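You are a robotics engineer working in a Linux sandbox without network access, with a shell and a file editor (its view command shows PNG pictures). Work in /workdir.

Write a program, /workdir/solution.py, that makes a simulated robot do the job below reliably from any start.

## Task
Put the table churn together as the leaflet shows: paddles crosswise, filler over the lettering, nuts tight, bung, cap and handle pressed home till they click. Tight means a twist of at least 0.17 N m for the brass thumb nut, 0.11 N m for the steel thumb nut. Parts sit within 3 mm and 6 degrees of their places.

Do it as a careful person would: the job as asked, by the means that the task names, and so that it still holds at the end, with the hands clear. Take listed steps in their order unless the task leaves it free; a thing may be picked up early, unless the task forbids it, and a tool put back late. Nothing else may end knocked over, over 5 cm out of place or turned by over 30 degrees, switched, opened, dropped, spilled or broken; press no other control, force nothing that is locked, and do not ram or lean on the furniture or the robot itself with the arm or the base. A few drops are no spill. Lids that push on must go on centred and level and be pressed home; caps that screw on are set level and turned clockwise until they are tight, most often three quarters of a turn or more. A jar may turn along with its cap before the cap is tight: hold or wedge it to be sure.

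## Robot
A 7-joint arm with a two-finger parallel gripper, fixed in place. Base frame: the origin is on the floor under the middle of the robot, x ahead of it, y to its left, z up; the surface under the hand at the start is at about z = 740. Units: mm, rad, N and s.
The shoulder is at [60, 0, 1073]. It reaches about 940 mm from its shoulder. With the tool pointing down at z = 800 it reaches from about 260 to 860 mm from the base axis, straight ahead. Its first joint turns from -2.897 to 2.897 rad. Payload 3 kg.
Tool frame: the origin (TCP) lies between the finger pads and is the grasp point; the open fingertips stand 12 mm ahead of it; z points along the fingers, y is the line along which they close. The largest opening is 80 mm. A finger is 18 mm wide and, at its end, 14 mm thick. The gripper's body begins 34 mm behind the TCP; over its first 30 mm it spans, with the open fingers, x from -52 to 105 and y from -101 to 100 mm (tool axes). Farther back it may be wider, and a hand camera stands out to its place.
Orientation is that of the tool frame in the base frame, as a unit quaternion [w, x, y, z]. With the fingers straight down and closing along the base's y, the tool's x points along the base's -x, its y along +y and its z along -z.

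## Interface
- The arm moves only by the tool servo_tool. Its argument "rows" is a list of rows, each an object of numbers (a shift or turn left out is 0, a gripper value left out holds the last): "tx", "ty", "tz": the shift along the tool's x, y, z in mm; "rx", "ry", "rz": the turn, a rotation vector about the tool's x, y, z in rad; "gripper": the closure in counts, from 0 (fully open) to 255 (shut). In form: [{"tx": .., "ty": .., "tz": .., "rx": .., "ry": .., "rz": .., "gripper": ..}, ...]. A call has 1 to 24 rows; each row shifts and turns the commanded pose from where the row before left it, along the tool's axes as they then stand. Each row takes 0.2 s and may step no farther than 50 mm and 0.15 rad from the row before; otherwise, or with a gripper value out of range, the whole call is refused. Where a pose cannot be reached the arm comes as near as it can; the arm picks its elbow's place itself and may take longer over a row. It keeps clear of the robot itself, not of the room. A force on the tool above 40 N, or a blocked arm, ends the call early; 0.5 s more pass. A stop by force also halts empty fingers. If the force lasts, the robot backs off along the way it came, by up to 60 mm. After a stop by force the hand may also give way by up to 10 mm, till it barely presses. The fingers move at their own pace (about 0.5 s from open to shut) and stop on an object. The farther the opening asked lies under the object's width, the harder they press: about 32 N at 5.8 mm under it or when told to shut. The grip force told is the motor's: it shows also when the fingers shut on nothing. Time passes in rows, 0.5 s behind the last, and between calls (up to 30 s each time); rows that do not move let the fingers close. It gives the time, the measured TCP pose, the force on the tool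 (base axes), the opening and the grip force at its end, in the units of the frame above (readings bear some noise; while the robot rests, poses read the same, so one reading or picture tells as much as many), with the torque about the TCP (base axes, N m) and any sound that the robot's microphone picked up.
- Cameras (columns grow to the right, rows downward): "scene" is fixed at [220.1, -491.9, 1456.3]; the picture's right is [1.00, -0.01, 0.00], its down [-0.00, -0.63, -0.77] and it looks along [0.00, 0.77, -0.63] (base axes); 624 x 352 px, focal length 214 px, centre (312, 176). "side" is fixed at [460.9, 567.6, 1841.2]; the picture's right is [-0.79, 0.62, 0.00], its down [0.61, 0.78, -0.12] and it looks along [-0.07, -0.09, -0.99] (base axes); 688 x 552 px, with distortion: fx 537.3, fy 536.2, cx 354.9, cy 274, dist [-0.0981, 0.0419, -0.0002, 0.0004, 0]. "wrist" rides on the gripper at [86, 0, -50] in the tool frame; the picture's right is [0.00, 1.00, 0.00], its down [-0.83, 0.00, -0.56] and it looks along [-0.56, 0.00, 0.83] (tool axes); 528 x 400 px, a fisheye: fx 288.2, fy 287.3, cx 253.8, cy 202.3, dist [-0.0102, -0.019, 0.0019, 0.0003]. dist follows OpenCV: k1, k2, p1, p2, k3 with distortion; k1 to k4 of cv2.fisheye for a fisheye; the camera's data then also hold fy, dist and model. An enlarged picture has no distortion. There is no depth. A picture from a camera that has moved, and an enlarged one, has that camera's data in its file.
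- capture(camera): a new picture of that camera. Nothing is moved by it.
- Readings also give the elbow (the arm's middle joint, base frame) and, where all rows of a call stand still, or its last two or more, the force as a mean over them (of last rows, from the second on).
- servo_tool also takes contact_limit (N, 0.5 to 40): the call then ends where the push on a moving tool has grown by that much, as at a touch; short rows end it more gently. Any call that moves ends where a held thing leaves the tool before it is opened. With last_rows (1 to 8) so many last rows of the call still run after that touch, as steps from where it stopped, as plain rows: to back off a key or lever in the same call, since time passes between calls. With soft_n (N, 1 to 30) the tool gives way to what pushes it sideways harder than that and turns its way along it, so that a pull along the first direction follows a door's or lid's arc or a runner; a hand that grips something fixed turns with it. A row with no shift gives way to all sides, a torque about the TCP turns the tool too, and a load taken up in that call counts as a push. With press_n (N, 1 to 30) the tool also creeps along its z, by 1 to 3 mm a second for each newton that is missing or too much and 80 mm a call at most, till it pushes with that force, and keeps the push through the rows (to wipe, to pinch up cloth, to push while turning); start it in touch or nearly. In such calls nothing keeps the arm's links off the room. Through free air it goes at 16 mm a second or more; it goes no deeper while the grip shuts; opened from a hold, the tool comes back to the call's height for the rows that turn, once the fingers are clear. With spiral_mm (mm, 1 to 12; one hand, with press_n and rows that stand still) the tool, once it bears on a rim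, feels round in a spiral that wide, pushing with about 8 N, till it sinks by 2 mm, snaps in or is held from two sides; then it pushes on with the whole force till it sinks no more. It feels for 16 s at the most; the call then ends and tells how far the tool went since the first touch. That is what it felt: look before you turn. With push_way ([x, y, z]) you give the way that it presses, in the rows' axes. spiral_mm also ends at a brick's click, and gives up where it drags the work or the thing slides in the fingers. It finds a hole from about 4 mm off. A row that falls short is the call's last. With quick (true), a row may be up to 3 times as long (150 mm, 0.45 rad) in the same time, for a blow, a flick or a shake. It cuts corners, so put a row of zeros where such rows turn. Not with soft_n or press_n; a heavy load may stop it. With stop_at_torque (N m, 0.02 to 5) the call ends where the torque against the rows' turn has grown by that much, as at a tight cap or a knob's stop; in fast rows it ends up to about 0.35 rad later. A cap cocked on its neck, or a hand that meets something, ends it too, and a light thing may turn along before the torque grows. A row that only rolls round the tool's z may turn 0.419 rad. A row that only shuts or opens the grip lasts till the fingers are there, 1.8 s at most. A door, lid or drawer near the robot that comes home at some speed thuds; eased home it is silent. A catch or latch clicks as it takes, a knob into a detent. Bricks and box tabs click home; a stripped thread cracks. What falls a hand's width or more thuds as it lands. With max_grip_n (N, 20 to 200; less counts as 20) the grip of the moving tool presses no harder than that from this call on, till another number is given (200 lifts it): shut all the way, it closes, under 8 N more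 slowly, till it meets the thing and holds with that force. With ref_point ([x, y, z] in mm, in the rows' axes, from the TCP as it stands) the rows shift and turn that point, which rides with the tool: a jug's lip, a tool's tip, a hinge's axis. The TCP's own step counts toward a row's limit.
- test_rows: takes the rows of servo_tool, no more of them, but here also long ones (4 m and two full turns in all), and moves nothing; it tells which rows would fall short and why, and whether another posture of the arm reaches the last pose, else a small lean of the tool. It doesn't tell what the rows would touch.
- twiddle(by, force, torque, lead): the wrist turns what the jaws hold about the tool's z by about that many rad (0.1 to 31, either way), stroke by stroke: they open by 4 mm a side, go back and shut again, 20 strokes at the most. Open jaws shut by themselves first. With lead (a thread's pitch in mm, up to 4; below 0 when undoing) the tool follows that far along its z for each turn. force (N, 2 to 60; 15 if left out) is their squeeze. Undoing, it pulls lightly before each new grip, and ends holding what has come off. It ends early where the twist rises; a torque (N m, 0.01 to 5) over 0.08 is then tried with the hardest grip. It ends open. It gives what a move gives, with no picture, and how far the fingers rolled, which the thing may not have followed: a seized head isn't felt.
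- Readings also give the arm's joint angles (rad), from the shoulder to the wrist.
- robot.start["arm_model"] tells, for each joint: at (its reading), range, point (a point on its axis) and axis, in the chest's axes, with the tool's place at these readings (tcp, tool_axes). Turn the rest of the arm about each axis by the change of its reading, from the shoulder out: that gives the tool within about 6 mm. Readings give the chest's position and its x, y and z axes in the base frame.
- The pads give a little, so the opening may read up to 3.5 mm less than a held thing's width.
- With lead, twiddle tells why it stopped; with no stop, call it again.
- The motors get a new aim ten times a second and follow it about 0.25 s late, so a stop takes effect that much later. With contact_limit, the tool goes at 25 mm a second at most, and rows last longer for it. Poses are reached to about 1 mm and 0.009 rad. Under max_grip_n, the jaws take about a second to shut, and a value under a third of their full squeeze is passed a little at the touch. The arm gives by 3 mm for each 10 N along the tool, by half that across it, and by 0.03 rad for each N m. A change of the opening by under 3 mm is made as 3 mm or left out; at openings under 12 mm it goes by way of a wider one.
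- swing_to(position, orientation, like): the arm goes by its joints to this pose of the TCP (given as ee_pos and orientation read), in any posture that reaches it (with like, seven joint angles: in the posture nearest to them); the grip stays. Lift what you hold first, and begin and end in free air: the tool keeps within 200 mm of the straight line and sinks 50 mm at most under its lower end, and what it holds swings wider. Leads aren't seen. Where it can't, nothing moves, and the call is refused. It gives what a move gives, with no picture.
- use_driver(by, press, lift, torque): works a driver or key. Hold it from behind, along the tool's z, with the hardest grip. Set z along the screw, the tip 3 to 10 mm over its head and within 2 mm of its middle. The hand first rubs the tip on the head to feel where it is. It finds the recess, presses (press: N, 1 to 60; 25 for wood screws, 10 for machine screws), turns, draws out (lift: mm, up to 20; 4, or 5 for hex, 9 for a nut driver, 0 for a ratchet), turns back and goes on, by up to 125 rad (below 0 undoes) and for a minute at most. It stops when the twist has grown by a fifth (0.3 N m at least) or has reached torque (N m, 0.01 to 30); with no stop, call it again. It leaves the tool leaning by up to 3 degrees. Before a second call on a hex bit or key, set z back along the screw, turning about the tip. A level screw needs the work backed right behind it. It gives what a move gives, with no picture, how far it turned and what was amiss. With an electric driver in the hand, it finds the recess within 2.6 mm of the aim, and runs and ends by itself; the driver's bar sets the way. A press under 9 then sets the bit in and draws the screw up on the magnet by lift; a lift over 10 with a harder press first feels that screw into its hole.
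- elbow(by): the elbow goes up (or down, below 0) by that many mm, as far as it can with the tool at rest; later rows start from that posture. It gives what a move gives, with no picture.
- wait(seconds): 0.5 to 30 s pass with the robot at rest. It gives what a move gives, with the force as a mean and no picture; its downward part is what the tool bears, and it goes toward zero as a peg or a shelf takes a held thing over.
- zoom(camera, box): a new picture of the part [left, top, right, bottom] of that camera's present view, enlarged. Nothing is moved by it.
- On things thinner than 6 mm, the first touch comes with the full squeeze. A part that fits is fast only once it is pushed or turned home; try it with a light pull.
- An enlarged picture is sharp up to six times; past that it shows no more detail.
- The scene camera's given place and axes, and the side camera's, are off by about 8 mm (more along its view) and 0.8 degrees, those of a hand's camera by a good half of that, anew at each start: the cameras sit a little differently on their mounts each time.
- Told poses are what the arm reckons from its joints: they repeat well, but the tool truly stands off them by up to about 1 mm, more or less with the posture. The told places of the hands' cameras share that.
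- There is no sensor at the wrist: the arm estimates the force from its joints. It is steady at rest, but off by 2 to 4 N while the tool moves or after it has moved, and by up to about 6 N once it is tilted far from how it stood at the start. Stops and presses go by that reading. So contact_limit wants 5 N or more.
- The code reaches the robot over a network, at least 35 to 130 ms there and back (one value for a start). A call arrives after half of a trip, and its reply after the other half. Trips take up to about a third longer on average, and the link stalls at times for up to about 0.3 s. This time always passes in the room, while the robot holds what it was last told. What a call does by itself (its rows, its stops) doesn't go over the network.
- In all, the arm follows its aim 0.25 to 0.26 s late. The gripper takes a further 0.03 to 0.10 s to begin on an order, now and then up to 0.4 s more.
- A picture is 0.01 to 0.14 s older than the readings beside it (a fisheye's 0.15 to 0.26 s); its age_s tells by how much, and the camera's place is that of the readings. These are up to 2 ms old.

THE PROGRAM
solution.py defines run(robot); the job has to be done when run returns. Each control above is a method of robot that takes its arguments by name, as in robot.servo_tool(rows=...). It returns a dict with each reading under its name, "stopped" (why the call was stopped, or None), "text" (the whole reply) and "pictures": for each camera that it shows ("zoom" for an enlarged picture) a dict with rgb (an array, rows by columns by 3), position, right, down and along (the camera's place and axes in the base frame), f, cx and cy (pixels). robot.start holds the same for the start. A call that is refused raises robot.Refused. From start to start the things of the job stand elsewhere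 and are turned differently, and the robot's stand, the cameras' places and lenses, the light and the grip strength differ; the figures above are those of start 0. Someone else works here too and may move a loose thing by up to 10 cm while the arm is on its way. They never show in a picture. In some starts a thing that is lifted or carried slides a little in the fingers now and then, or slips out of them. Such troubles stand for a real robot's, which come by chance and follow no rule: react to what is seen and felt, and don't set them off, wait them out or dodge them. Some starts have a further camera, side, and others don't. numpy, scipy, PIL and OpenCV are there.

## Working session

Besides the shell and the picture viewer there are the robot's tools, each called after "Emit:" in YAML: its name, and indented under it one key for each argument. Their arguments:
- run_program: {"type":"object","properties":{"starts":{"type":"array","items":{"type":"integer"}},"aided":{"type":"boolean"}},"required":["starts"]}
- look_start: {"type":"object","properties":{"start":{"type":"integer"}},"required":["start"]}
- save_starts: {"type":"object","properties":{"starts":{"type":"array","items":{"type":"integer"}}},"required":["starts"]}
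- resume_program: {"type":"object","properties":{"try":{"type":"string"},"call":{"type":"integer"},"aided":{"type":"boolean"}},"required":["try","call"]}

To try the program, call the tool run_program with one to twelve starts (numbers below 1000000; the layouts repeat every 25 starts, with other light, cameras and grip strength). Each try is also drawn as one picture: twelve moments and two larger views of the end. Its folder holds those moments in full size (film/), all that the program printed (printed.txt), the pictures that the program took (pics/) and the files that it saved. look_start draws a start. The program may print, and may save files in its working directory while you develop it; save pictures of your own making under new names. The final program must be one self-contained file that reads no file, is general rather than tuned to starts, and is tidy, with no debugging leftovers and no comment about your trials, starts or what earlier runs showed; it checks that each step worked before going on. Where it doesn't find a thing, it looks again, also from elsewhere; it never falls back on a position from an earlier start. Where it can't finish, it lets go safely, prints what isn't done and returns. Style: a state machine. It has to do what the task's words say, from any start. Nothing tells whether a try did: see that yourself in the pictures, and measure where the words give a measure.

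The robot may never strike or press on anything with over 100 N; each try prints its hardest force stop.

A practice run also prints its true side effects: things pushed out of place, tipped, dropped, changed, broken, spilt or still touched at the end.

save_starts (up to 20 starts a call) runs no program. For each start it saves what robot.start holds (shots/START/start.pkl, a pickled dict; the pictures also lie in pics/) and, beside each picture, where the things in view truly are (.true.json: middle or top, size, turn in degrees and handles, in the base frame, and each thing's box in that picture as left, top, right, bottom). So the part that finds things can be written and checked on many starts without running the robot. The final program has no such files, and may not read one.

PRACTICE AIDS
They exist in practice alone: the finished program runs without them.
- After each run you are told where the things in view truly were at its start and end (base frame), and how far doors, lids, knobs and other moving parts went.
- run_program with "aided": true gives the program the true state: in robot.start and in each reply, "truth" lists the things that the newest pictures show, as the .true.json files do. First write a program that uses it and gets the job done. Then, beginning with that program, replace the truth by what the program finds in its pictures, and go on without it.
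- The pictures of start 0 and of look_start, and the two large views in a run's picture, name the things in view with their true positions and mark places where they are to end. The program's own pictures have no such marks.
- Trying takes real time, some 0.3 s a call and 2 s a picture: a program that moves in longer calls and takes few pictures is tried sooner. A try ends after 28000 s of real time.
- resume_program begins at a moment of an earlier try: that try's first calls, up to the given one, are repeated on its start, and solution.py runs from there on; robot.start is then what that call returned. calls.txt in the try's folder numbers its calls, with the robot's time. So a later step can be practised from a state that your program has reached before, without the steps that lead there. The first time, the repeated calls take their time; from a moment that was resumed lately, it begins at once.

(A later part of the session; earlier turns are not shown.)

```bash
cd /workdir/src; sed -n 1,520p p6_job.py
```

```text
# ---------------------------------------------------------------- the job

class State(Enum):
    SURVEY = auto()
    STUDY_CROCK = auto()
    NEXT_STEP = auto()
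    FIND = auto()
    SHIFT_CHURN = auto()
    RESTAGE = auto()
    PICK = auto()
    MOUNT = auto()
    SECURE = auto()
    CHECK = auto()
    EASE_NUTS = auto()
    CENTRE_SPINDLE = auto()
    REWORK = auto()
    RECOVER = auto()
    FINISH = auto()
    END = auto()


PLAY = 9.0      # how much wider than a part the fingers open
HOVER = 45.0
ATTEMPTS = 10   # at one step
UPRIGHT = 0.25  # the tilt up to which a part counts as standing
LAST_TURNS = 1.2            # that a nut makes under a torque limit
LIGHT, SNUG = 0.08, 0.12    # twists on a nut that runs freely, and on one that just clamps


def backed_off(tool, distance):
    return shifted(tool, -distance * tool[:3, 2])


@dataclass
class Grasp:
    tool: np.ndarray
    width: float
    cost: float


def awkwardness(tool):
    return (4 * abs(to_polar(tool)[3] - 0.4) + 0.4 * max(0, stretch(tool) - 670) + 30 * tilt_of(tool @ DOWN) ** 2
            + 25 * max(0, 0.25 - wrist_angles(tool)[0]))


def top_grips(kind, frame):
    """The tool poses that take a standing part from straight above."""
    return [frame @ turn(Z, a) @ pose((-kind.grip[0], 0, kind.grip[1])) @ DOWN for a in around(kind.grip_turns)]


def pinchings(kind, frame):
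    """Grasps in reach with the fingers closing level on enough of the part, and the hand clear of the table.

    The part's top edge is kept away from the pads' rear end, where the shutting jaws would wedge it down.
    """
    upright = tilt_of(frame) < UPRIGHT
    for pinch in kind.pinches:
        face = apply(frame, pinch.points())
        across = np.cross(Z, frame[:3, 2]) if pinch.axis is None else frame[:3, :3] @ pinch.axis
        if abs(across[2]) > 0.72:
            continue
        play, floor = (spaced(-pinch.play, pinch.play, 0.17), pinch.floor) if upright else ([0], 0)
        yaws = [(np.arctan2(across[1], across[0]) + side * QUARTER + a, abs(a)) for side in (-1, 1) for a in play]
        yaws = [(a, 0) for a in around(36)] if np.linalg.norm(across) < 0.2 else yaws
        for (yaw, askew), lean, short in product(yaws, spaced(-0.96, 0.96, 0.08), (3,) if upright else (3, 9)):
            centred = backed_off(pointing_down(face.mean(0), yaw, lean), short)
            shoulder = frame[2, 3] + floor + TIPS * np.cos(lean) + 9 * abs(np.sin(lean))
            centred[2, 3] += max(0, 2.1 - height_over_table(centred, OPEN), floor and 3 + shoulder - centred[2, 3])
            if not in_reach(centred):
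                continue
            cost = awkwardness(centred) + 3 * short + 15 * askew
            for aside in (0, -3, 3, -6, 6) if not upright else (0, -5, 5) if abs(lean) < 0.2 else (0,):
                tool = shifted(centred, aside * heading(yaw))
                x, _, z = apply(inverse(tool), face).T
                on_pads = face[(abs(x) < 8.5) & (abs(z - 3) < 8)]
                if len(on_pads) and (hold := np.linalg.norm(np.ptp(on_pads, axis=0))) > 4.5:
                    yield Grasp(tool, pinch.width, cost + 5 * max(0, 10 - hold) + abs(aside))


def righted(kind, frame, closing):
    """The poses nearer to upright that a turn about the fingers' closing axis gives, with their costs."""
    def raised(way, short=0.0):
        angle = np.arctan2(np.cross(way, Z) @ closing, way[2])
        return pose(axes=rotation((angle - np.sign(angle) * min(short, abs(angle))) * closing)) @ frame, 200 * short

    axis = frame[:3, 2]
    if kind is SPINDLE:
        return []
    if abs(axis @ closing) > 0.7:
        return [raised(side * frame[:3, 0]) for side in (-1, 1) if kind is PADDLE and abs(frame[2, 0]) < 0.7]
    if axis[2] < -0.6:
        return [raised(side * np.cross(closing, axis), short) for side in (-1, 1) for short in (0, 0.12, 0.24)]
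    return [raised(axis, short) for short in ((0, 0.08, 0.16) if kind is HANDLE else (0, 0.1, 0.2, 0.3))]


def settled(kind, frame):
    """The pose that a part takes when it is let go on the table."""
    tilt, middle = tilt_of(frame), pose(apply(frame, kind.shape.middle))
    pitch = min([0, *[pitch for pitch, _ in kind.falls]], key=lambda pitch: abs(pitch - tilt))
    return on_table(kind, middle @ turn(unit(np.cross(Z, frame[:3, 2])), pitch - tilt) @ inverse(middle) @ frame)


def room_between(points, cloud):
    return cKDTree(cloud).query(points)[0].min()


def within_reach(crock):
    """Whether the upright hand gets to all seats of a churn that stands in that pose."""
    ends = apply(crock, [(-STUD_X, 0, 0), (STUD_X, 0, 0), (0, -POST_Y, 0), (0, POST_Y, 0)])
    return all(370 < distance_out(end) < 786 for end in ends)


def carry(things, change):
    for thing in things:
        thing.frame = rigid(change @ thing.frame)


def level_with(nut, start):
    """The start of a stroke, raised for a nut that is still over its seat."""
    return shifted(start, 0.8 * np.clip(nut.slack, 0, 2) * Z)


def box_round(point, half):
    return point + half * np.array([(a, b, c) for a in (-1, 1) for b in (-1, 1) for c in (-1, 1)])


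def outline(shape, frame, margin):
    points = apply(frame, shape.cloud)
    return np.vstack([points + sign * margin * way for way in (X, Y) for sign in (-1, 1)])


class Job:
    def __init__(self, robot):
        self.arm = Arm(robot)
        self.things = []
        self.scenery = np.zeros((0, 3))
        self.table = self.white = self.pads = None
        self.index = 0          # of the step in hand
        self.part = None        # the thing that this step mounts
        self.held = None        # its pose in the tool frame while it is gripped
        self.grasp = self.landing = None
        self.attempts = self.moves = self.surveys = 0
        self.calibrated = False

    def run(self, state=State.SURVEY):
        while state is not State.END:
            try:
                state = getattr(self, state.name.lower())()
            except Trouble as trouble:
                print(f'{self.step.name}: {trouble}')
                state = State.RECOVER

    # ------------------------------------------------------------ what is known

    @property
    def step(self):
        return STEPS[min(self.index, len(STEPS) - 1)]

    def first(self, kind):
        return next(t for t in self.things if t.kind is kind)

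    def on_churn(self, kind):
        return next((t for t in self.things if t.mounted and t.kind is kind), None)

    def churn(self):
        return [t for t in self.things if t.mounted]

    def on_spindle(self):
        return [t for t in self.churn() if t.kind in (SPINDLE, PADDLE, COLLAR, PINION, CAP)]

    def threaded(self):
        """The spindle, if the step's part goes on it: it passes between the fingers and is no obstacle."""
        return [self.on_churn(SPINDLE)] if self.step.base is SPINDLE else []

    def resting(self, *without):
        return [t for t in self.things if t not in without and (self.held is None or t is not self.part)]

    def cloud(self, *without):
        return np.vstack([self.scenery, *[t.cloud for t in self.resting(*without)]])

    def in_the_way(self, thing):
        """The other things near enough to hide some of this one."""
        return [(t.kind.shape, t.frame) for t in self.resting(thing) if np.linalg.norm(t.place - thing.place) < 250]

    # ------------------------------------------------------------ choosing poses

    def load(self):
        return None if self.held is None else apply(self.held, self.part.kind.shape.cloud)

    def go(self, goal):
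        self.arm.travel(goal, self.cloud(), self.load())

    def ranked(self, tools, width, cloud, rise=HOVER, least=2.5):
        """The grasps that the hand can reach and leave backward without touching anything, best first."""
        grasps = []
        for tool in tools:
            if in_reach(tool) and clearance(tool, width + PLAY, cloud) >= least and in_reach(backed_off(tool, rise)):
                room = min(clearance(backed_off(tool, back), width + PLAY, cloud) for back in spaced(0, rise, 25))
                if room >= least:
                    grasps.append(Grasp(tool, width, awkwardness(tool) + 3 * max(0, 12 - room)))
        return sorted(grasps, key=lambda grasp: grasp.cost)

    def seats(self):
        """The poses in which the step's part may sit on the churn."""
        step = self.step
        base = self.on_churn(step.base).frame
        seat = base @ pose(step.seat)
        if step.kind is PADDLE:
            first = self.on_churn(PADDLE)
            along = yaw_of(first.frame) + QUARTER if first else yaw_of(self.on_churn(CROCK).frame)
            seat = seat @ turn(Z, QUARTER * round((along - yaw_of(base)) / QUARTER))
        if step.kind is WHEEL:
            return [seat @ turn(Z, a - QUARTER) for a in (0.45, 0.6)]
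        return [seat @ turn(Z, a) for a in around(step.kind.symmetry or 24)]

    def mounting_poses(self, held, least=0.5):
        step = self.step
        tools = [standing(seat[:3, 3] + step.proud * Z, yaw_of(seat)) @ inverse(held) for seat in self.seats()]
        return self.ranked(tools, step.kind.width, self.cloud(self.part, *self.threaded()), step.entry - step.seat[2] - step.proud + 10, least)

    def is_free(self, grasp, cloud):
        return bool(self.ranked([grasp.tool], grasp.width, cloud, 25))

    def direct_grasp(self, frame):
        """The best grasp of the part in that pose that also serves to mount it, if there is one."""
        kind, cloud, grasps = self.part.kind, self.cloud(self.part, *self.threaded()), []
        if tilt_of(frame) < UPRIGHT:
            for lean in (0, -0.25, 0.25) if kind is SPINDLE else (0,):
                grasps += self.ranked([tool @ turn(Y, lean) for tool in top_grips(kind, frame)], kind.width, cloud)
        elif kind is SPINDLE:
            grasps = [g for g in pinchings(kind, frame) if g.tool[:3, 2] @ frame[:3, 2] < -0.6 and self.is_free(g, cloud)]
            grasps.sort(key=lambda grasp: grasp.cost + 100 * grasp.tool[:3, 2] @ frame[:3, 2])
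        return next((grasp for grasp in grasps if self.mounting_poses(inverse(grasp.tool) @ frame, 1.5)), None)

    def free_spots(self):
        """Places in easy reach where the part may be set down, the roomiest first."""
        shape, ring = self.part.kind.shape, np.array([heading(a) for a in around(16)])
        size = np.linalg.norm(shape.cloud - shape.middle, axis=1).max()
        spots = np.array([place_at(a, r) for a in spaced(-1.3, 2.1, 0.05) for r in spaced(440, 760, 20)])
        spots = spots[~self.table.cover(spots[:, None] + max(65, 0.8 * size) * ring).any(1)]
        rooms = cKDTree(self.cloud(self.part)[:, :2]).query(spots[:, :2])[0] - size
        costs = [abs(distance_out(spot) - 590) + 0.3 * np.linalg.norm(spot - self.part.place) for spot in spots]
        chosen = []
        for spot in spots[np.argsort(costs - 5 * np.minimum(rooms, 80) - 10 * np.minimum(rooms, 0))]:
            if len(chosen) < 10 and all(np.linalg.norm(spot - other) > 40 for other in chosen):
                chosen.append(spot)
        return chosen

    def landings(self, attitude, held, width, spots):
        """Poses on the table in which the hand can leave a part that it holds in that attitude."""
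        kind, cloud = self.part.kind, self.cloud(self.part)
        centred = on_table(kind, shifted(attitude, -apply(attitude, kind.shape.middle)))
        for spot in spots:
            tools = [standing((*spot[:2], 3), a) @ centred @ inverse(held) for a in around(16)]
            tools = [tool for tool in tools if in_reach(tool, least=(0.1, 0.1))]
            ends = (shifted(end.tool @ held, -3 * Z) for end in self.ranked(tools, width, cloud, 25))
            yield from islice((end for end in ends if room_between(apply(end, kind.shape.cloud), cloud) > 10), 0, 8, 2)

    def set_downs(self, frame, spots, right_it):
        """Grasps of the part in that pose, each with a pose on the table to which it brings the part."""
        kind, options, attitudes = self.part.kind, [], {}
        for grasp in pinchings(kind, frame):
            closing, held = tuple(grasp.tool[:3, 1].round(6)), inverse(frame) @ grasp.tool
            if closing not in attitudes:
                choices = righted(kind, frame, np.array(closing)) if right_it else [(frame, 0)]
                attitudes[closing] = [(on_table(kind, attitude), cost) for attitude, cost in choices]
            for attitude, cost in attitudes[closing]:
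                tool = attitude @ held
                if tool[2, 2] < -0.5 and height_over_table(tool, OPEN) > -1:
                    options.append((cost + grasp.cost + 30 * tilt_of(tool @ DOWN) ** 2, grasp, attitude))
        options.sort(key=lambda option: option[0])
        cloud = np.vstack([self.cloud(self.part), apply(frame, kind.shape.cloud)])
        for _, grasp, attitude in islice((option for option in options if self.is_free(option[1], cloud)), 6):
            for end in islice(self.landings(attitude, inverse(grasp.tool) @ frame, grasp.width, spots), 12):
                yield grasp, end

    def plan_restaging(self):
        """A grasp and a new pose on the table, from which the part can be mounted or righted further."""
        if self.part.kind is SPINDLE and tilt_of(self.part.frame) < 0.5:
            return None
        spots = self.free_spots()
        for right_it in [True] * int(tilt_of(self.part.frame) > UPRIGHT) + [False]:
            for grasp, end in islice(self.set_downs(self.part.frame, spots, right_it), 24):
                rest = settled(self.part.kind, end)
                if self.direct_grasp(rest) or tilt_of(rest) > 0.5 and next(self.set_downs(rest, spots[:3], True), None):
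                    return grasp, end
        return None

    def lug_grasps(self):
        """The free grasps on the churn's two lugs, by which it can be slid over the table."""
        width, height = (26, LID_SEAT + TIPS + 1) if self.on_churn(LID) else (17.6, RIM + 2)
        crock = self.on_churn(CROCK).frame
        tools = [crock @ standing((side * (STUD_X + 1), 0, height), a) @ DOWN for side in (-1, 1) for a in (0, np.pi)]
        return self.ranked(tools, width, self.cloud())

    def plan_shift(self):
        """A grasp on a lug and the shortest slide that brings the churn into reach and makes room for the part."""
        churn, crock, grasps = self.churn(), self.on_churn(CROCK), self.lug_grasps()
        cloud, inward = self.cloud(*churn), bearing(crock.place) + np.pi
        for length, angle in product((20, 35, 47, 70, 100, 140), sorted(wrapped(around(16)), key=abs)):
            shift, body = length * heading(inward + angle), crock.cloud
            if (not within_reach(shifted(crock.frame, shift)) or self.table.cover(body + 1.3 * shift).mean() > 0.05
                    or min(room_between(body + share * shift, cloud) for share in (0.5, 1)) < 9):
                continue
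            carry(churn, pose(shift))
            free = [g for g in grasps if self.ranked([shifted(g.tool, shift)], g.width, self.cloud())]
            helps = free and (self.direct_grasp(self.part.frame) or self.plan_restaging())
            carry(churn, pose(-shift))
            if helps:
                return free[0], shift
        raise Trouble('there is no way to take the part and mount it')

    def look_at(self, points, distance, yaw, slant, others=()):
        """A picture of the points from the free place nearest to that yaw and slant, if possible past the others."""
        arm, cloud, centre = self.arm, self.cloud(), (points.min(0) + points.max(0)) / 2
        wishes = sorted(((abs(wrapped(a)) + 2 * abs(s - slant), yaw + a, s) for a in around(24) for s in (0.1, 0.35, 0.6, 0.9)))
        for blinds, (_, *angles) in product((others, ()), wishes):
            tool = arm.viewpoint(centre, distance, *angles)
            eye = (tool @ arm.mount)[:3, 3]
            if (in_reach(tool, EASY_STRETCH, (0.15, 0.5)) and clearance(tool, arm.opening, cloud, self.load()) > 20 and not any(
                    shape.hides(apply(inverse(frame), centre[None]), apply(inverse(frame), eye), 8)[0] for shape, frame in blinds)):
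                self.go(tool)
                return arm.look(points, None if self.held is None else (self.part.kind.shape, self.held))
        raise Trouble('there is no place to look from')

    # ------------------------------------------------------------ taking stock

    def sweep(self, shift):
        """Wide pictures from straight above: a near ring all round, then a far ring over the table."""
        arm, views = self.arm, []

        def stand(distance, angle):
            return arm.viewpoint(place_at(angle, distance), 400, angle + QUARTER, 0.05)

        def ring(distance, angles):
            for angle in sorted(angles, reverse=bool(bearing(arm.tool[:3, 3]) > np.mean(angles))):
                self.go(stand(distance, angle))
                views.append(arm.look())

        arm.grip(OPEN)
        arm.unwind()
        ring(570, np.linspace(-0.9, 1.8, 6) + shift)
        self.white = table_white(views)
        table = TableMap(views, self.white)
        ring(760, [a for a in spaced(-1.2, 2.0, 0.4) + shift if table.cover(box_round(place_at(a, 650), 60)).mean() < 0.6])
        return views

    def missing(self):
        kinds = [CROCK, HOLDER] + [step.kind for step in STEPS]
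        for thing in self.things:
            kinds.remove(thing.kind)
        return kinds

    def identify(self, patches, kinds=None):
        """Looks closely at each patch and shares the kinds out among them: by default all that are missing but the spindle."""
        kinds = kinds or [kind for kind in self.missing() if kind is not SPINDLE]
        known = [(t.kind.shape, t.frame) for t in self.things]
        frames, scores = {}, np.zeros((len(patches), len(kinds)))
        for row, patch in enumerate(patches):
            area, centre = len(patch) * TableMap.CELL ** 2, patch.mean(0)
            fitting = [kind for kind in dict.fromkeys(kinds) if 0.55 * kind.area - 200 < area < 4 * kind.area + 1500 * self.surveys ** 2]
            if fitting:
                size = max(12 + np.abs(patch - centre).max(), 105 * (SPINDLE in kinds))
                points = box_round(centre + 0.4 * size * Z, np.array([1, 1, 0.5]) * size)
                view = self.look_at(points, 380, bearing(centre) + 0.8, 0.35, known)
            for kind in fitting:
                frame, score = recognise(view, kind, patch, self.white, known, self.surveys > 1)
                if self.surveys > 1 and 0.3 < score < 0.6:
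                    frame, score = self.confirm(view, kind, frame, known)
                frames[row, kind], scores[row, [k is kind for k in kinds]] = frame, score
        for row, column in zip(*linear_sum_assignment(scores ** 2, maximize=True)):
            if scores[row, column] > 0.36:
                self.things.append(Thing(kinds[column], frames[row, kinds[column]], kinds[column] is CROCK))
                self.table.explain(self.things[-1])

    def confirm(self, view, kind, frame, known):
        """Fits a doubtful find anew in a closer view from another side; unless that bears it out well, it counts for nothing."""
        closer = self.look_at(outline(kind.shape, frame, 25), 340, yaw_of(view.tool @ DOWN) - QUARTER, 0.35, known)
        frame, agreed = locate_part([closer], kind, [frame, on_table(kind, frame)], 5, freedom(kind, frame), known)
        return frame, (agreed > SURE + 0.05) * agreed * tint_match(closer, kind, frame, self.white)

    def find_spindle(self):
        """Looks for the spindle in its holder, in its bearing and then on the table."""
        holder, crock = self.first(HOLDER), self.on_churn(CROCK)
        for spindle in (Thing(SPINDLE, shifted(holder.frame, HOLDER_FLOOR * Z)), Thing(SPINDLE, shifted(crock.frame, FOOT * Z), True)):
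            self.things.append(spindle)
            if not self.calibrated:
                return
            points, yaw = outline(SPINDLE.shape, spindle.frame, 35), bearing(spindle.place) + 0.8 * self.attempts
            if self.measure_spindle(spindle, [self.look_at(points, 270, yaw + a, 0.35) for a in (0, 1.0)]):
                self.part = spindle
                return
            self.things.remove(spindle)
        self.identify(self.table.patches() + self.table.patches(at_edges=True), [SPINDLE])

    def follow_churn(self):
        """Measures the churn in a picture from above and gives that; if it has been moved, it is first sought from farther up."""
        def seen(half, distance, reach, swing):
            top, yaw = self.on_churn(CROCK).place + RIM * Z, yaw_of(self.arm.tool @ DOWN) + 0.8 * self.attempts
            view = self.look_at(box_round(top, np.array([half, half, 12])), distance, yaw, 0.1)
            return self.measure_churn([view], reach, swing) and view

        view = seen(90, 250, 12, 0.2) or seen(200, 400, 130, QUARTER) and seen(90, 250, 12, 0.2)
        if not view:
            raise Trouble('the churn is not found')
        return view

    # ------------------------------------------------------------ measuring

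    def measure_loose(self, thing, views, reach=7.0):
        """Fits a thing that lies near where it was last seen; of several views, the last is the nearest."""
        kind, others = thing.kind, self.in_the_way(thing)
        if kind is SPINDLE and tilt_of(thing.frame) < 0.5:
            return self.measure_spindle(thing, views)
        spread, middle = freedom(kind, thing.frame), standing(apply(thing.frame, kind.shape.middle), 0)
        starts = [middle @ turn(Z, a) @ inverse(middle) @ thing.frame for a in (spaced(-0.28, 0.28, 0.04) if spread[5] > FIXED else [0])]
        frame, agreed = locate_part(views, kind, starts, reach, spread, others)
        if agreed < SURE and len(views) > 1:
            frame, agreed = locate_part(views[-1:], kind, [frame], 4, spread, others)
        if agreed >= SURE:
            thing.frame = frame
        return agreed >= SURE

    def measure_spindle(self, spindle, views):
        """Fits the spindle, which leans and turns about its foot in holder or bearing."""
        stand, floor = (self.on_churn(CROCK), FOOT) if spindle.mounted else (self.first(HOLDER), HOLDER_FLOOR)
        if not spindle.mounted and not self.measure_loose(stand, views):
            return False
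        upright = standing((*stand.place[:2], TABLE + floor), yaw_of(spindle.frame))
        foot = pose(apply(upright, 12 * Z))
        shape, others = SPINDLE.shape, self.in_the_way(spindle)
        frame, agreed = upright, 0.0
        for play in (0.025,) if self.on_churn(LID) else (0.06, 0.14):
            if agreed < SURE + 0.08:
                leans = spaced(-1.2 * play, 1.2 * play, max(0.012, play / 8))
                starts = [foot @ pose(axes=rotation((a, b, 0))) @ inverse(foot) @ spun(upright, c)
                          for a in leans for b in leans for c in SPINDLE.turns(24)]
                found = locate(views, shape, starts, 1.0, (0.5, 0.5, 0.5, play, play, 1.0), others, count=5, pivot=foot)
                frame, agreed = max((frame, agreed), found, key=lambda item: item[1])
        if agreed >= SURE:
            frame = frame @ turn(Z, -QUARTER * round(yaw_of(inverse(spindle.frame) @ frame) / QUARTER))
            carry(self.on_spindle() if spindle.mounted else [spindle], frame @ inverse(spindle.frame))
        return agreed >= SURE

    def measure_wheel(self, views):
        """Fits the wheel, which turns on its post."""
        wheel = self.on_churn(WHEEL)
        starts = [spun(wheel.frame, a) for a in around(60)]
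        frame, agreed = locate_part(views, WHEEL, starts, 1.0, (0.6, 0.6, 0.6, 0.01, 0.01, 1.0), self.in_the_way(wheel))
        if agreed >= SURE:
            wheel.frame = frame
        return agreed >= SURE

    def measure_lean(self, view):
        """Fits the cap in a picture from above, and gives its way back to the lid's middle."""
        cap, middle = self.on_churn(CAP), self.on_churn(LID).place[:2]
        start = pose((*middle, cap.place[2]))
        frame, agreed = locate([view], CAP.shape, [start], 9, (FREE, FREE, 0.5, 0.001, 0.001, FIXED), self.in_the_way(cap))
        cap.frame = pose((*frame[:2, 3], cap.place[2])) if agreed >= SURE else start
        return start[:3, 3] - cap.place

    def measure_held(self):
        """Fits the part between the fingers."""
        kind, tool = self.part.kind, self.arm.tool
        view = self.arm.look(outline(kind.shape, tool @ self.held, 5))
        tool = view.tool
        prior = tool @ self.held
        starts = [tool @ turn(Y, a) @ self.held for a in (0, -0.06, 0.06, -0.14, 0.14)]
        spin = 0.1 if kind.symmetry else FIXED
        frame, agreed = locate([view], kind.shape, starts, 5.0, (0.6, 0.6, 1.0, 0.015, 0.05, spin), (),
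                               (tool[:3, 1], tool[:3, 2]), pivot=tool, prior=prior)
        if agreed >= SURE:
            self.held = inverse(tool) @ frame
        return agreed >= SURE

    def measure_churn(self, views, reach=6.0, swing=0.08):
        """Fits the churn by its lid or crock and moves all that is mounted along with it."""
        body = self.on_churn(LID) or self.on_churn(CROCK)
        place = (*body.place[:2], TABLE + LID_SEAT * (body.kind is LID))
        starts = [standing(place, yaw_of(body.frame) + a) for a in spaced(-swing, swing, 0.04)]
        frame, agreed = locate(views, body.kind.shape, starts, reach, (FREE, FREE, 0.5, 0.001, 0.001, 1.0), self.in_the_way(body))
        if agreed >= SURE:
            carry(self.churn(), frame @ inverse(body.frame))
        return agreed >= SURE

    # ------------------------------------------------------------ states

    def survey(self):
        """Maps the table and finds each thing that is not known or no longer where it was."""
        views = self.sweep(0.13 * (self.surveys % 3))
        self.surveys += 1
        if not self.calibrated:
            self.pads = pad_view(views)
            calibrate_on_pads(self.pads)
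        self.table = TableMap(views, self.white)
        if self.on_churn(CROCK):
            self.follow_churn()
        gone = [t for t in self.things if not t.mounted and self.table.cover(t.cloud).mean() < 0.6]
        self.things = [t for t in self.things if t not in gone]
        for thing in self.things:
            self.table.explain(thing)
        self.identify([patch for patch in self.table.patches()[::-1] if len(patch) > 1000])
        self.identify(self.table.patches() + [footprint(t) for t in gone if not self.table.cover(t.cloud).any()])
        self.identify(self.table.patches(at_edges=True)[::-1])
        self.scenery = self.table.scenery()
        if self.missing() == [SPINDLE]:
            self.find_spindle()
        if self.missing():
            raise Trouble(f'not found: {", ".join(kind.name for kind in self.missing())}')
        if not self.calibrated:
            return State.STUDY_CROCK
        return State.SECURE if self.part in self.churn() else State.FIND

    def study_crock(self):
        """Calibrates the camera on the fingers and the crock, and finds the side with the lettering."""
        arm, crock = self.arm, self.on_churn(CROCK)
        near = yaw_of(crock.frame) + QUARTER
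        near += np.pi * (abs(wrapped(near - bearing(crock.place))) > QUARTER)
        points = outline(CROCK.shape, crock.frame, 8)
        views = [self.look_at(points, 255, near + a, slant) for a, slant in ((0, 0.9), (1.9, 0.6), (-1.9, 0.1))]
```

```bash
cd /workdir/src; sed -n 521,1012p p6_job.py
```

```text
        starts = [spun(crock.frame, a) for a in np.linspace(-0.1, 0.1, 5)]
        frame, _ = locate(views[-1:], CROCK.shape, starts, 14, others=self.in_the_way(crock))
        crock.frame, agreed = calibrate(views, self.pads, CROCK.shape, frame)
        if agreed < SURE:
            raise Trouble('the crock is not where it was seen')
        sides = [crock.frame, spun(crock.frame, np.pi)]
        blue = [max([share for view in views if (share := lettering(view, side, self.in_the_way(crock))) is not None],
                    default=None) for side in sides]
        if blue == [None, None]:
            raise Trouble("the crock's sides are not seen")
        crock.frame = sides[np.argmax([0.03 if share is None else share for share in blue])]
        self.calibrated = True
        return State.NEXT_STEP

    def next_step(self):
        if self.index == len(STEPS):
            return State.FINISH
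        self.attempts, self.moves, self.part = 0, 0, None
        return State.FIND

    def find(self):
        """Chooses the part, and how to take it: at once, after setting it down anew or after sliding the churn."""
        self.part = min((t for t in self.things if t.kind is self.step.kind and not t.mounted), key=lambda t: distance_out(t.place))
        self.moves += 1
        if self.moves > 16:
            print(f'{self.step.name}: the part does not come to stand well')
            return State.FINISH
        if not within_reach(self.on_churn(CROCK).frame):
            return State.SHIFT_CHURN
        self.grasp = self.direct_grasp(self.part.frame)
        if self.grasp:
            return State.PICK
        self.grasp, self.landing = self.plan_restaging() or (None, None)
        return State.RESTAGE if self.grasp else State.SHIFT_CHURN

    def close_on(self, grasp):
        """Moves in along the fingers and shuts them."""
        arm = self.arm
        arm.move(backed_off(grasp.tool, 25), rest=1)
        arm.move(grasp.tool, speed=8)
        reached = arm.tool
        arm.grip(0)
        if not -4 < arm.opening - grasp.width < 1.5:
            raise Trouble(f'the fingers closed to {arm.opening} mm')
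        return reached

    def shift_churn(self):
        """Slides the churn by a lug."""
        arm = self.arm
        self.follow_churn()
        self.grasp, shift = self.plan_shift()
        arm.grip(self.grasp.width + PLAY)
        self.go(backed_off(self.grasp.tool, HOVER))
        self.close_on(self.grasp)
        arm.move(shifted(arm.tool, shift), speed=4)
        carry(self.churn(), pose(shift))
        arm.grip(self.grasp.width + PLAY)
        arm.move(backed_off(arm.tool, HOVER), speed=10, rest=0)
        self.follow_churn()
        return State.FIND

    def take(self):
        """Measures the part, a lying one from above too, and grips and lifts it, unless it lies the other way round."""
        part, arm, grasp, before = self.part, self.arm, self.grasp, self.part.frame
        points = outline(part.kind.shape, before, 35 if part.kind is SPINDLE else 10)
        arm.grip(grasp.width + PLAY)
        views = [self.look_at(points, 300, yaw_of(grasp.tool @ DOWN), 0.1, self.in_the_way(part))] if tilt_of(before) > 0.5 else []
        self.go(shifted(backed_off(grasp.tool, 25), (HOVER - 25) * Z))
        if not self.measure_loose(part, [*views, arm.look(points)]):
            raise Trouble('the part is not where it was seen')
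        if gap(before, part.frame)[1] > 1:
            return False
        tool = part.frame @ inverse(before) @ grasp.tool
        if part.kind is not SPINDLE or tilt_of(before) > 0.5:
            tool = spun(pose((*tool[:2, 3], grasp.tool[2, 3]), grasp.tool[:3, :3]), yaw_of(part.frame @ inverse(before)))
        self.held = inverse(self.close_on(Grasp(tool, grasp.width, 0))) @ part.frame
        self.lift()
        return True

    def at_churn(self):
        """Whether the held part is on the churn or just over it."""
        offset = (self.arm.tool @ self.held)[:3, 3] - self.on_churn(CROCK).place
        return np.hypot(*offset[:2]) < 95 and offset[2] < FOOT + SPINDLE_LENGTH

    def churn_stands(self):
        """Whether one picture from where the hand is shows the churn standing on the table."""
        points = box_round(self.on_churn(CROCK).place + RIM * Z, np.array([70, 70, 20]))
        return self.measure_churn([self.arm.look(points, (self.part.kind.shape, self.held))])

    def lift(self):
        """Lifts the held part a little; one that sticks or brings the churn along is left where it was."""
        arm, part, start, at_churn = self.arm, self.part, self.arm.tool, self.at_churn()
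        way = (start @ self.held)[:3, 2] if tilt_of(start @ self.held) < UPRIGHT else Z
        watched = at_churn and self.churn_stands()
        if arm.feel(shifted(start, 30 * way), 12, 3) or watched and not self.churn_stands():
            arm.feel(start, 28, 1.5)
            self.let_go()
            if at_churn:
                self.note_mounted(part.frame)
            raise Trouble('the part is stuck')

    def put_down(self, end):
        """Sets the held part on the table in that pose and backs off."""
        arm, part = self.arm, self.part
        self.go(shifted(end @ inverse(self.held), 30 * Z))
        if self.measure_held() and part.kind.symmetry == 0:
            end = end @ turn(Z, yaw_of(inverse(end) @ arm.tool @ self.held))
        tool = end @ inverse(self.held)
        arm.move(shifted(tool, max(8, 5 - height_over_table(tool, arm.opening)) * Z), speed=10)
        arm.feel(shifted(tool, -6 * Z), 5)
        arm.move(shifted(arm.tool, 1.2 * Z), rest=2)
        self.let_go()
        part.frame = settled(part.kind, part.frame)
        arm.move(backed_off(arm.tool, 25), speed=8, rest=0)
        arm.move(shifted(arm.tool, 30 * Z), rest=0)

    def put_back(self):
        """Sets the held part down as it was taken up, on a free spot."""
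        end = next(self.landings(self.part.frame, self.held, self.grasp.width, self.free_spots()[self.attempts % 4:]), None)
        if end is None:
            raise Trouble('there is no room to set the part down')
        self.put_down(end)

    def lower_here(self):
        """Lets go of the held part where it first touches on its way straight down."""
        self.arm.feel(shifted(self.arm.tool, -height_over_table(self.arm.tool, OPEN) * Z), 5, 2)
        self.let_go()

    def restage(self):
        """Sets the part down again, nearer to upright or in easier reach."""
        if self.take():
            self.put_down(self.landing)
        return State.FIND

    def pick(self):
        return State.MOUNT if self.take() else State.FIND

    def sight(self, tool):
        """Measures the held part and its seat from both sides of the pose from which it will go on."""
        step, arm, views = self.step, self.arm, []
        base = self.on_churn(step.base)
        peg = apply(base.frame, (*step.seat[:2], step.entry))
        body = self.on_churn(LID) or self.on_churn(CROCK)
        height = peg[2] + 18 - (tool @ self.held)[2, 3]
        if step.kind is SPINDLE:
            height += 95
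        back, aside = (75, 50) if step.kind is LID else (0, 30)
        stands = [shifted(tool, height * Z + tool[:3, :3] @ (-back, side * aside, 0)) for side in (-1, 1)]
        stands.sort(key=lambda stand: gap(stand, arm.tool)[0])
        for stand in stands:
            while clearance(stand, arm.opening, self.cloud(), self.load()) < 13:
                stand = shifted(stand, 5 * Z)
            self.go(drawn_in(stand, FULL_STRETCH))
            if views and not self.measure_held():
                raise Trouble('the part is not seen between the fingers')
            top = apply(body.frame, (0, 0, RIM if body.kind is CROCK else BAR_TOP))
            views.append(arm.look(np.vstack([box_round(peg, 22), box_round(top, (50, 50, 5))]), (step.kind.shape, self.held)))
        if not self.measure_churn(views):
            raise Trouble('the churn is not where it was seen')
        if step.base is SPINDLE and not self.measure_spindle(base, views):
            raise Trouble('the spindle is not seen')
        if step.kind is LID:
            self.measure_spindle(self.on_churn(SPINDLE), views)
        if step.base is WHEEL and not self.measure_wheel(views):
            raise Trouble('the wheel is not seen')
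        return views

    def way_in(self, views):
        """The part's poses from just over its peg or hole to where the fingers leave it."""
        step, now, spindle = self.step, self.arm.tool @ self.held, self.on_churn(SPINDLE)
        seat = min(self.seats(), key=lambda frame: gap(frame, now)[1])
        seat = standing(seat[:3, 3], yaw_of(seat if step.kind.symmetry else now))
        rise = (step.entry - step.seat[2]) * Z
        if step.kind is BRASS_NUT:
            lid = [(LID.shape, self.on_churn(LID).frame)]
            seat = shifted(fit(views, STUD, shifted(seat, rise), (0.6, 0.6, FIXED, FIXED, FIXED, FIXED), lid)[0], -rise)
        first, last = shifted(seat, rise + 3 * Z), shifted(seat, step.proud * Z)
        if step.base is SPINDLE or step.kind is LID:
            first[:2, 3] = apply(spindle.frame, SPINDLE_LENGTH * Z)[:2]
            last[:2, 3] = (self.on_churn(LID) or self.on_churn(CROCK)).place[:2]
        if spindle is None or self.on_churn(LID):
            return [first, last]
        return [first, shifted(first, -13 * Z), pose((*last[:2, 3], first[2, 3] - 13), last[:3, :3]), last]

    def insert(self, last):
        """Feels down to that pose; where the hand bears too high, it pushes harder and then feels round for the hole."""
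        arm, slides, firmly = self.arm, self.step.finish is Finish.SLIDE, False
        for _ in range(10 if self.step.kind is WHEEL else 6):
            arm.feel(shifted(last, (0 if slides else -7) * Z), 13 if firmly else 7)
            proud = arm.tool[2, 3] - last[2, 3]
            if proud < -4 and not arm.clicks:
                raise Trouble('the part does not bear on its seat')
            if proud < 3:
                return
            if self.step.kind is WHEEL and proud < 10:
                last, firmly = spun(last, 0.035), False
                arm.move(spun(shifted(arm.tool, 4 * Z), 0.035), speed=3)
                continue
            if firmly:
                arm.call('servo_tool', rows=[{}] * 3, press_n=8.0, spiral_mm=4.0, push_way=(-arm.tool[2, :3]).tolist())
                if arm.tool[2, 3] - last[2, 3] < 3:
                    return
                last = pose((*arm.tool[:2, 3], last[2, 3]), last[:3, :3])
            firmly = not firmly
        raise Trouble('the part does not go on')

    def mount(self):
        """Puts the part on its peg or into its hole; a leaning spindle is caught by its tip and drawn upright first."""
        step, arm = self.step, self.arm
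        tools = self.mounting_poses(self.held)
        if not tools:
            raise Trouble('the seat is out of reach')
        way = self.way_in(self.sight(tools[0].tool))
        first, *between, last = (frame @ inverse(self.held) for frame in way)
        arm.move(shifted(first, max(arm.tool[2, 3] - first[2, 3], 10) * Z), rest=1)
        arm.move(shifted(first, 6 * Z), speed=12)
        arm.move(first, speed=4)
        if any(arm.feel(tool) for tool in between):
            raise Trouble("the part misses the spindle's tip")
        arm.clicks = 0
        self.insert(last)
        if step.finish is Finish.PRESS:
            arm.push()
        if step.kind is CAP:
            arm.move(pose((*last[:2, 3], arm.tool[2, 3]), last[:3, :3]), speed=2)
        self.let_go()
        self.note_mounted(way[-1])
        arm.rise(step.entry - step.seat[2] - step.proud + 25)
        return State.SECURE

    def note_mounted(self, frame):
        """Takes the part to be on the seat nearest to that pose; the lid stands the spindle upright."""
        part, spindle = self.part, self.on_churn(SPINDLE)
        if part.kind is LID:
            carry(self.on_spindle(), standing((*frame[:2, 3], spindle.place[2]), yaw_of(spindle.frame)) @ inverse(spindle.frame))
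        part.frame = min(self.seats(), key=lambda seat: gap(seat, frame)[1])
        part.mounted, part.slack = True, self.step.proud

    def let_go(self):
        self.part.frame = self.arm.tool @ self.held
        self.held = None
        self.arm.grip(self.grasp.width + PLAY)

    def stroke(self, nut):
        """The tool poses along the longest clockwise turn that the open fingers can make round the nut.

        Round a brass nut, one finger stays over the lid's bar, so that it cannot catch on the bar's corners.
        """
        lid, cloud, runs = self.on_churn(LID), self.cloud(nut), [[]]
        height = max(nut.place[2] + 4.5, lid.place[2] + BAR_TOP + 4) + TIPS
        for twist in np.arange(3.3, -1.8, -0.1):
            tool = pointing_down((*nut.place[:2], height), bearing(nut.place) + twist)
            in_line = nut.kind is not BRASS_NUT or abs(tool[:3, 1] @ lid.frame[:3, 0]) > 0.58
            free = in_line and in_reach(tool) and clearance(tool, nut.kind.width + 14, cloud) > 3
            runs.append(runs[-1][-20:] + [tool] if free else [])
        best = max(runs, key=lambda run: 30 * len(run) - sum(awkwardness(tool) for tool in run) / 10)
        if len(best) < 4:
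            raise Trouble('there is no room to turn the nut')
        return best

    def reach_round(self, nut):
        """Brings the open fingers round the nut where it is now; gives the pose at which a stroke starts, and its angle."""
        self.follow_churn()
        arm, tools = self.arm, self.stroke(nut)
        start, inward = tools[0], self.on_churn(LID).place - nut.place
        entry = max(tools, key=lambda tool: abs(tool[:3, 1] @ inward)) if nut.kind is BRASS_NUT else start
        arm.grip(nut.kind.width + NUT_PLAY)
        self.go(shifted(entry, 30 * Z))
        arm.move(entry, speed=8)
        if nut.kind is BRASS_NUT:
            if not arm.feel(shifted(entry, -8 * Z), 5, 0.6):
                raise Trouble("the lid's bar is not felt")
            start = shifted(start, (arm.tool[2, 3] + 0.9 - start[2, 3]) * Z)
            arm.move(pose(start[:3, 3], entry[:3, :3]))
        return start, 0.1 * (len(tools) - 1)

    def screw(self, nut, torque, harder=2):
        """Spins the nut down till it nearly bears and, given a torque, turns it tighter than that."""
        arm, (start, sweep) = self.arm, self.reach_round(nut)
        while nut.slack > LAST_TURNS + sweep / (4 * np.pi):
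            nut.slack -= sweep / (2 * np.pi)
            arm.spin(level_with(nut, start), sweep, nut.kind.width)
        arm.grip(nut.kind.width + NUT_PLAY)
        if torque:
            self.tighten(nut, start, sweep, torque, harder)
        arm.rise(30)

    def tighten(self, nut, start, sweep, torque, harder):
        """Strokes till the twist passes the torque, then so many harder ones; a hand that is drawn aside is set anew."""
        tight = False
        for _ in range(round(2 * np.pi * 4 / sweep)):
            if gap(self.arm.tool, start)[0] > 4:
                self.arm.rise(30)
                start, sweep = self.reach_round(nut)
            if tight:
                harder -= 1
                self.twist(nut, start, sweep, 1.45 * torque, 60.0)
            elif tight := self.twist(nut, start, sweep, 1.15 * torque):
                nut.slack = 0.0
            if tight and not harder:
                return
        raise Trouble('the nut does not get tight')

    def twist(self, nut, start, angle, torque, force=25.0):
        """One stroke on a nut that may get tight; tells whether the twist rose to the torque."""
        self.arm.follow(straight(self.arm.tool, level_with(nut, start)))
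        nut.slack = max(nut.slack - angle / (2 * np.pi), 0.0)
        stopped = self.arm.call('twiddle', by=angle, force=force, torque=torque, lead=0.05)['stopped']
        if stopped and 'torque asked' not in stopped:
            raise Trouble(f'the nut was not turned: {stopped}')
        if self.arm.opening < nut.kind.width:
            raise Trouble('the nut is not between the fingers')
        return bool(stopped)

    def binds(self, nut):
        """Whether a nut that is still far from its seat turns stiffly, as it does against the bar of a lid clamped off centre."""
        if nut.slack < 1:
            return False
        start, sweep = self.reach_round(nut)
        stiff = self.twist(nut, start, min(sweep, 1.1), LIGHT)
        self.arm.rise(30)
        return stiff

    def press(self, part):
        """Pushes on the top of a part that has not clicked in the grip, with the shut fingertips."""
        arm, top = self.arm, apply(part.frame, part.kind.shape.high[2] * Z) + TIPS * Z
        tools = self.ranked([pointing_down(top, a) for a in around(24)], -PLAY, self.cloud(part))
        if not tools:
            raise Trouble('there is no room to press the part')
        tool = min(tools, key=lambda grasp: grasp.cost + 5 * gap(grasp.tool, arm.tool)[1]).tool
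        self.go(shifted(tool, 30 * Z))
        arm.grip(0)
        arm.move(shifted(tool, (self.step.entry - self.step.seat[2] + 3) * Z), speed=8)
        arm.feel(shifted(tool, -5 * Z), 5)
        arm.push()
        arm.move(shifted(tool, 30 * Z), speed=6, rest=0)
        if not arm.clicks:
            raise Trouble('the part has not clicked')

    def fellows(self):
        """The step's part, then the mounted one of the same kind if there is one."""
        return [self.part] + [t for t in self.churn() if t.kind is self.part.kind and t is not self.part]

    def secure(self):
        step = self.step
        if step.finish is Finish.PRESS and not self.arm.clicks:
            self.follow_churn()
            self.press(self.part)
        if step.finish in (Finish.RUN_DOWN, Finish.TIGHTEN):
            for other in self.fellows()[1:]:
                self.screw(self.part, SNUG, harder=0)
                if self.binds(other):
                    print(f'{step.name}: the other nut binds')
                    return State.EASE_NUTS
                self.screw(other, step.torque)
            self.screw(self.part, step.torque)
        return State.CHECK

    def ease_nuts(self):
        """Undoes both brass nuts a little: the lid comes free, and the nut that was bound pushes it back toward the middle."""
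        arm = self.arm
        self.attempts += 1
        for nut in self.fellows():
            nut.slack = min(nut.slack + 0.6, LAST_TURNS)
        if self.attempts > ATTEMPTS:
            raise Trouble('the nut binds')
        for nut in self.fellows():
            start, sweep = self.reach_round(nut)
            for _ in range(round(2 * np.pi * 0.6 / sweep)):
                arm.spin(spun(level_with(nut, start), -sweep), -sweep, nut.kind.width)
            arm.grip(nut.kind.width + NUT_PLAY)
            arm.rise(30)
        return State.SECURE

    def inspect(self, thing, yaw):
        """The pose in which a mounted thing is seen from two sides near its place, or None."""
        kind, spindle, covered = thing.kind, self.on_churn(SPINDLE), self.on_churn(LID)
        points = outline(kind.shape, thing.frame, 14)
        if not covered:
            points = np.vstack([points, outline(SPINDLE.shape, spindle.frame, 14)])
        distance = 150 + 0.8 * np.ptp(points, axis=0).max()
        views = [self.look_at(points, distance, yaw + a, 0.6 if covered else 0.35) for a in (0, 1.0)]
        if not covered and not self.measure_spindle(spindle, views):
            return None
        if kind is SPINDLE:
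            return thing.frame
        starts = [thing.frame @ standing(h * Z, a) for h in (0, 2, 4, 7, -2) for a in (spaced(-0.3, 0.3, 0.06) if kind.symmetry else [0])]
        frame, agreed = locate(views, kind.shape, starts, 3, (2, 2, 3, 0.03, 0.03, 0.3 if kind.symmetry else FIXED), self.in_the_way(thing))
        return frame if agreed >= SURE else None

    def examine(self, thing):
        """Where the thing is seen near its place, if at all, and whether it sits there; in doubt it looks from other sides."""
        yaw, seen = yaw_of(self.arm.tool @ DOWN) + 0.8 * self.attempts, None
        allowed = 6 if self.step.finish is Finish.PRESS and self.arm.clicks else 3
        for side in (0, 2.1, -2.1):
            if (frame := self.inspect(thing, yaw + side)) is not None:
                seen, error = frame, inverse(thing.frame) @ frame
                turned = abs(yaw_of(error)) if thing.kind in (PADDLE, LID) else 0
                if np.linalg.norm(error[:3, 3]) < allowed and max(tilt_of(error), turned) < 0.1:
                    return seen, True
        return seen, False

    def check(self):
        """Goes on only if the spindle is seen upright, and the part, with its fellow if it has one, at its place."""
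        view = self.follow_churn()
        if self.on_churn(CAP) and np.linalg.norm(self.measure_lean(view)) > 2.8:
            return State.CENTRE_SPINDLE
        for thing in self.fellows():
            seen, seated = self.examine(thing)
            if not seated:
                raise Trouble(f'the {thing.kind.name} is not seen at its place')
            if thing.kind is WHEEL:
                thing.frame = seen
        self.index += 1
        return State.NEXT_STEP

    def centre_spindle(self):
        """Draws a spindle that has been pushed aside upright by its cap, turning it by half a tooth to mesh the gears."""
        arm, cap = self.arm, self.on_churn(CAP)
        self.attempts += 1
        grasps = self.ranked(top_grips(CAP, cap.frame), CAP.width, self.cloud(cap, self.on_churn(SPINDLE)))
        if not grasps or self.attempts > ATTEMPTS:
            raise Trouble('the spindle leans')
        arm.grip(CAP.width + PLAY)
        self.go(backed_off(grasps[0].tool, HOVER))
        self.close_on(grasps[0])
        arm.move(spun(pose((*self.on_churn(LID).place[:2], arm.tool[2, 3]), arm.tool[:3, :3]), np.pi / 12), speed=1)
        arm.grip(CAP.width + PLAY)
        arm.rise(HOVER)
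        return State.CHECK

    def rework(self):
        """For a part left on the churn: secures it again, takes it off again, or looks for it on the table."""
        part, finish = self.part, self.step.finish
        self.follow_churn()
        seen, seated = self.examine(part)
        if seen is None:
            self.things.remove(part)
            return State.SURVEY
        if seated or finish in (Finish.RUN_DOWN, Finish.TIGHTEN) or finish is Finish.PRESS and self.attempts % 3:
            return State.SECURE
        part.frame, part.mounted = seen, False
        return State.FIND

    def get_clear(self):
        """Lifts the hand, with the part if the fingers still hold it, and else with them open."""
        arm = self.arm
        arm.call('wait', seconds=1.5)
        if self.held is None or abs(arm.opening - self.grasp.width) > 5:
            self.held = None
            arm.grip(max(arm.opening, self.grasp.width + PLAY if self.grasp else 0))
        elif self.at_churn():
            self.lift()
        arm.move(drawn_in(shifted(arm.tool, np.clip(TABLE + 260 - arm.tool[2, 3], 0, 100) * Z), FULL_STRETCH), speed=10, rest=0)

    def recover(self):
        """Gets the hand clear and empty, then tries again with the part where it is, or looks for it anew."""
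        self.attempts += 1
        if self.attempts > ATTEMPTS:
            return State.FINISH
        self.get_clear()
        part = self.part
        if self.held is not None:
            if part.kind is not SPINDLE or tilt_of(part.frame) > 0.5:
                self.put_back()
            self.follow_churn()
            return State.FIND if self.held is None else State.MOUNT
        if part and part.mounted and part not in self.things and part.kind in self.missing():
            self.things.append(part)
        if part in self.things and part.mounted:
            return State.REWORK
        if part in self.things:
            self.things.remove(part)
        return State.SURVEY

    def finish(self):
        """Leaves the hand empty and clear of everything, and tells what is not done."""
        for action in (self.put_back, self.lower_here):
            with suppress(Trouble):
                self.get_clear()
            with suppress(Trouble):
                if self.held is not None:
                    action()
        with suppress(Trouble):
            self.get_clear()
        undone = [step.name for step in STEPS[self.index:]]
        print(f'Not done: {", ".join(undone)}.' if undone else 'The churn is put together.')
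        return State.END


def run(robot):
    Job(robot).run()
```

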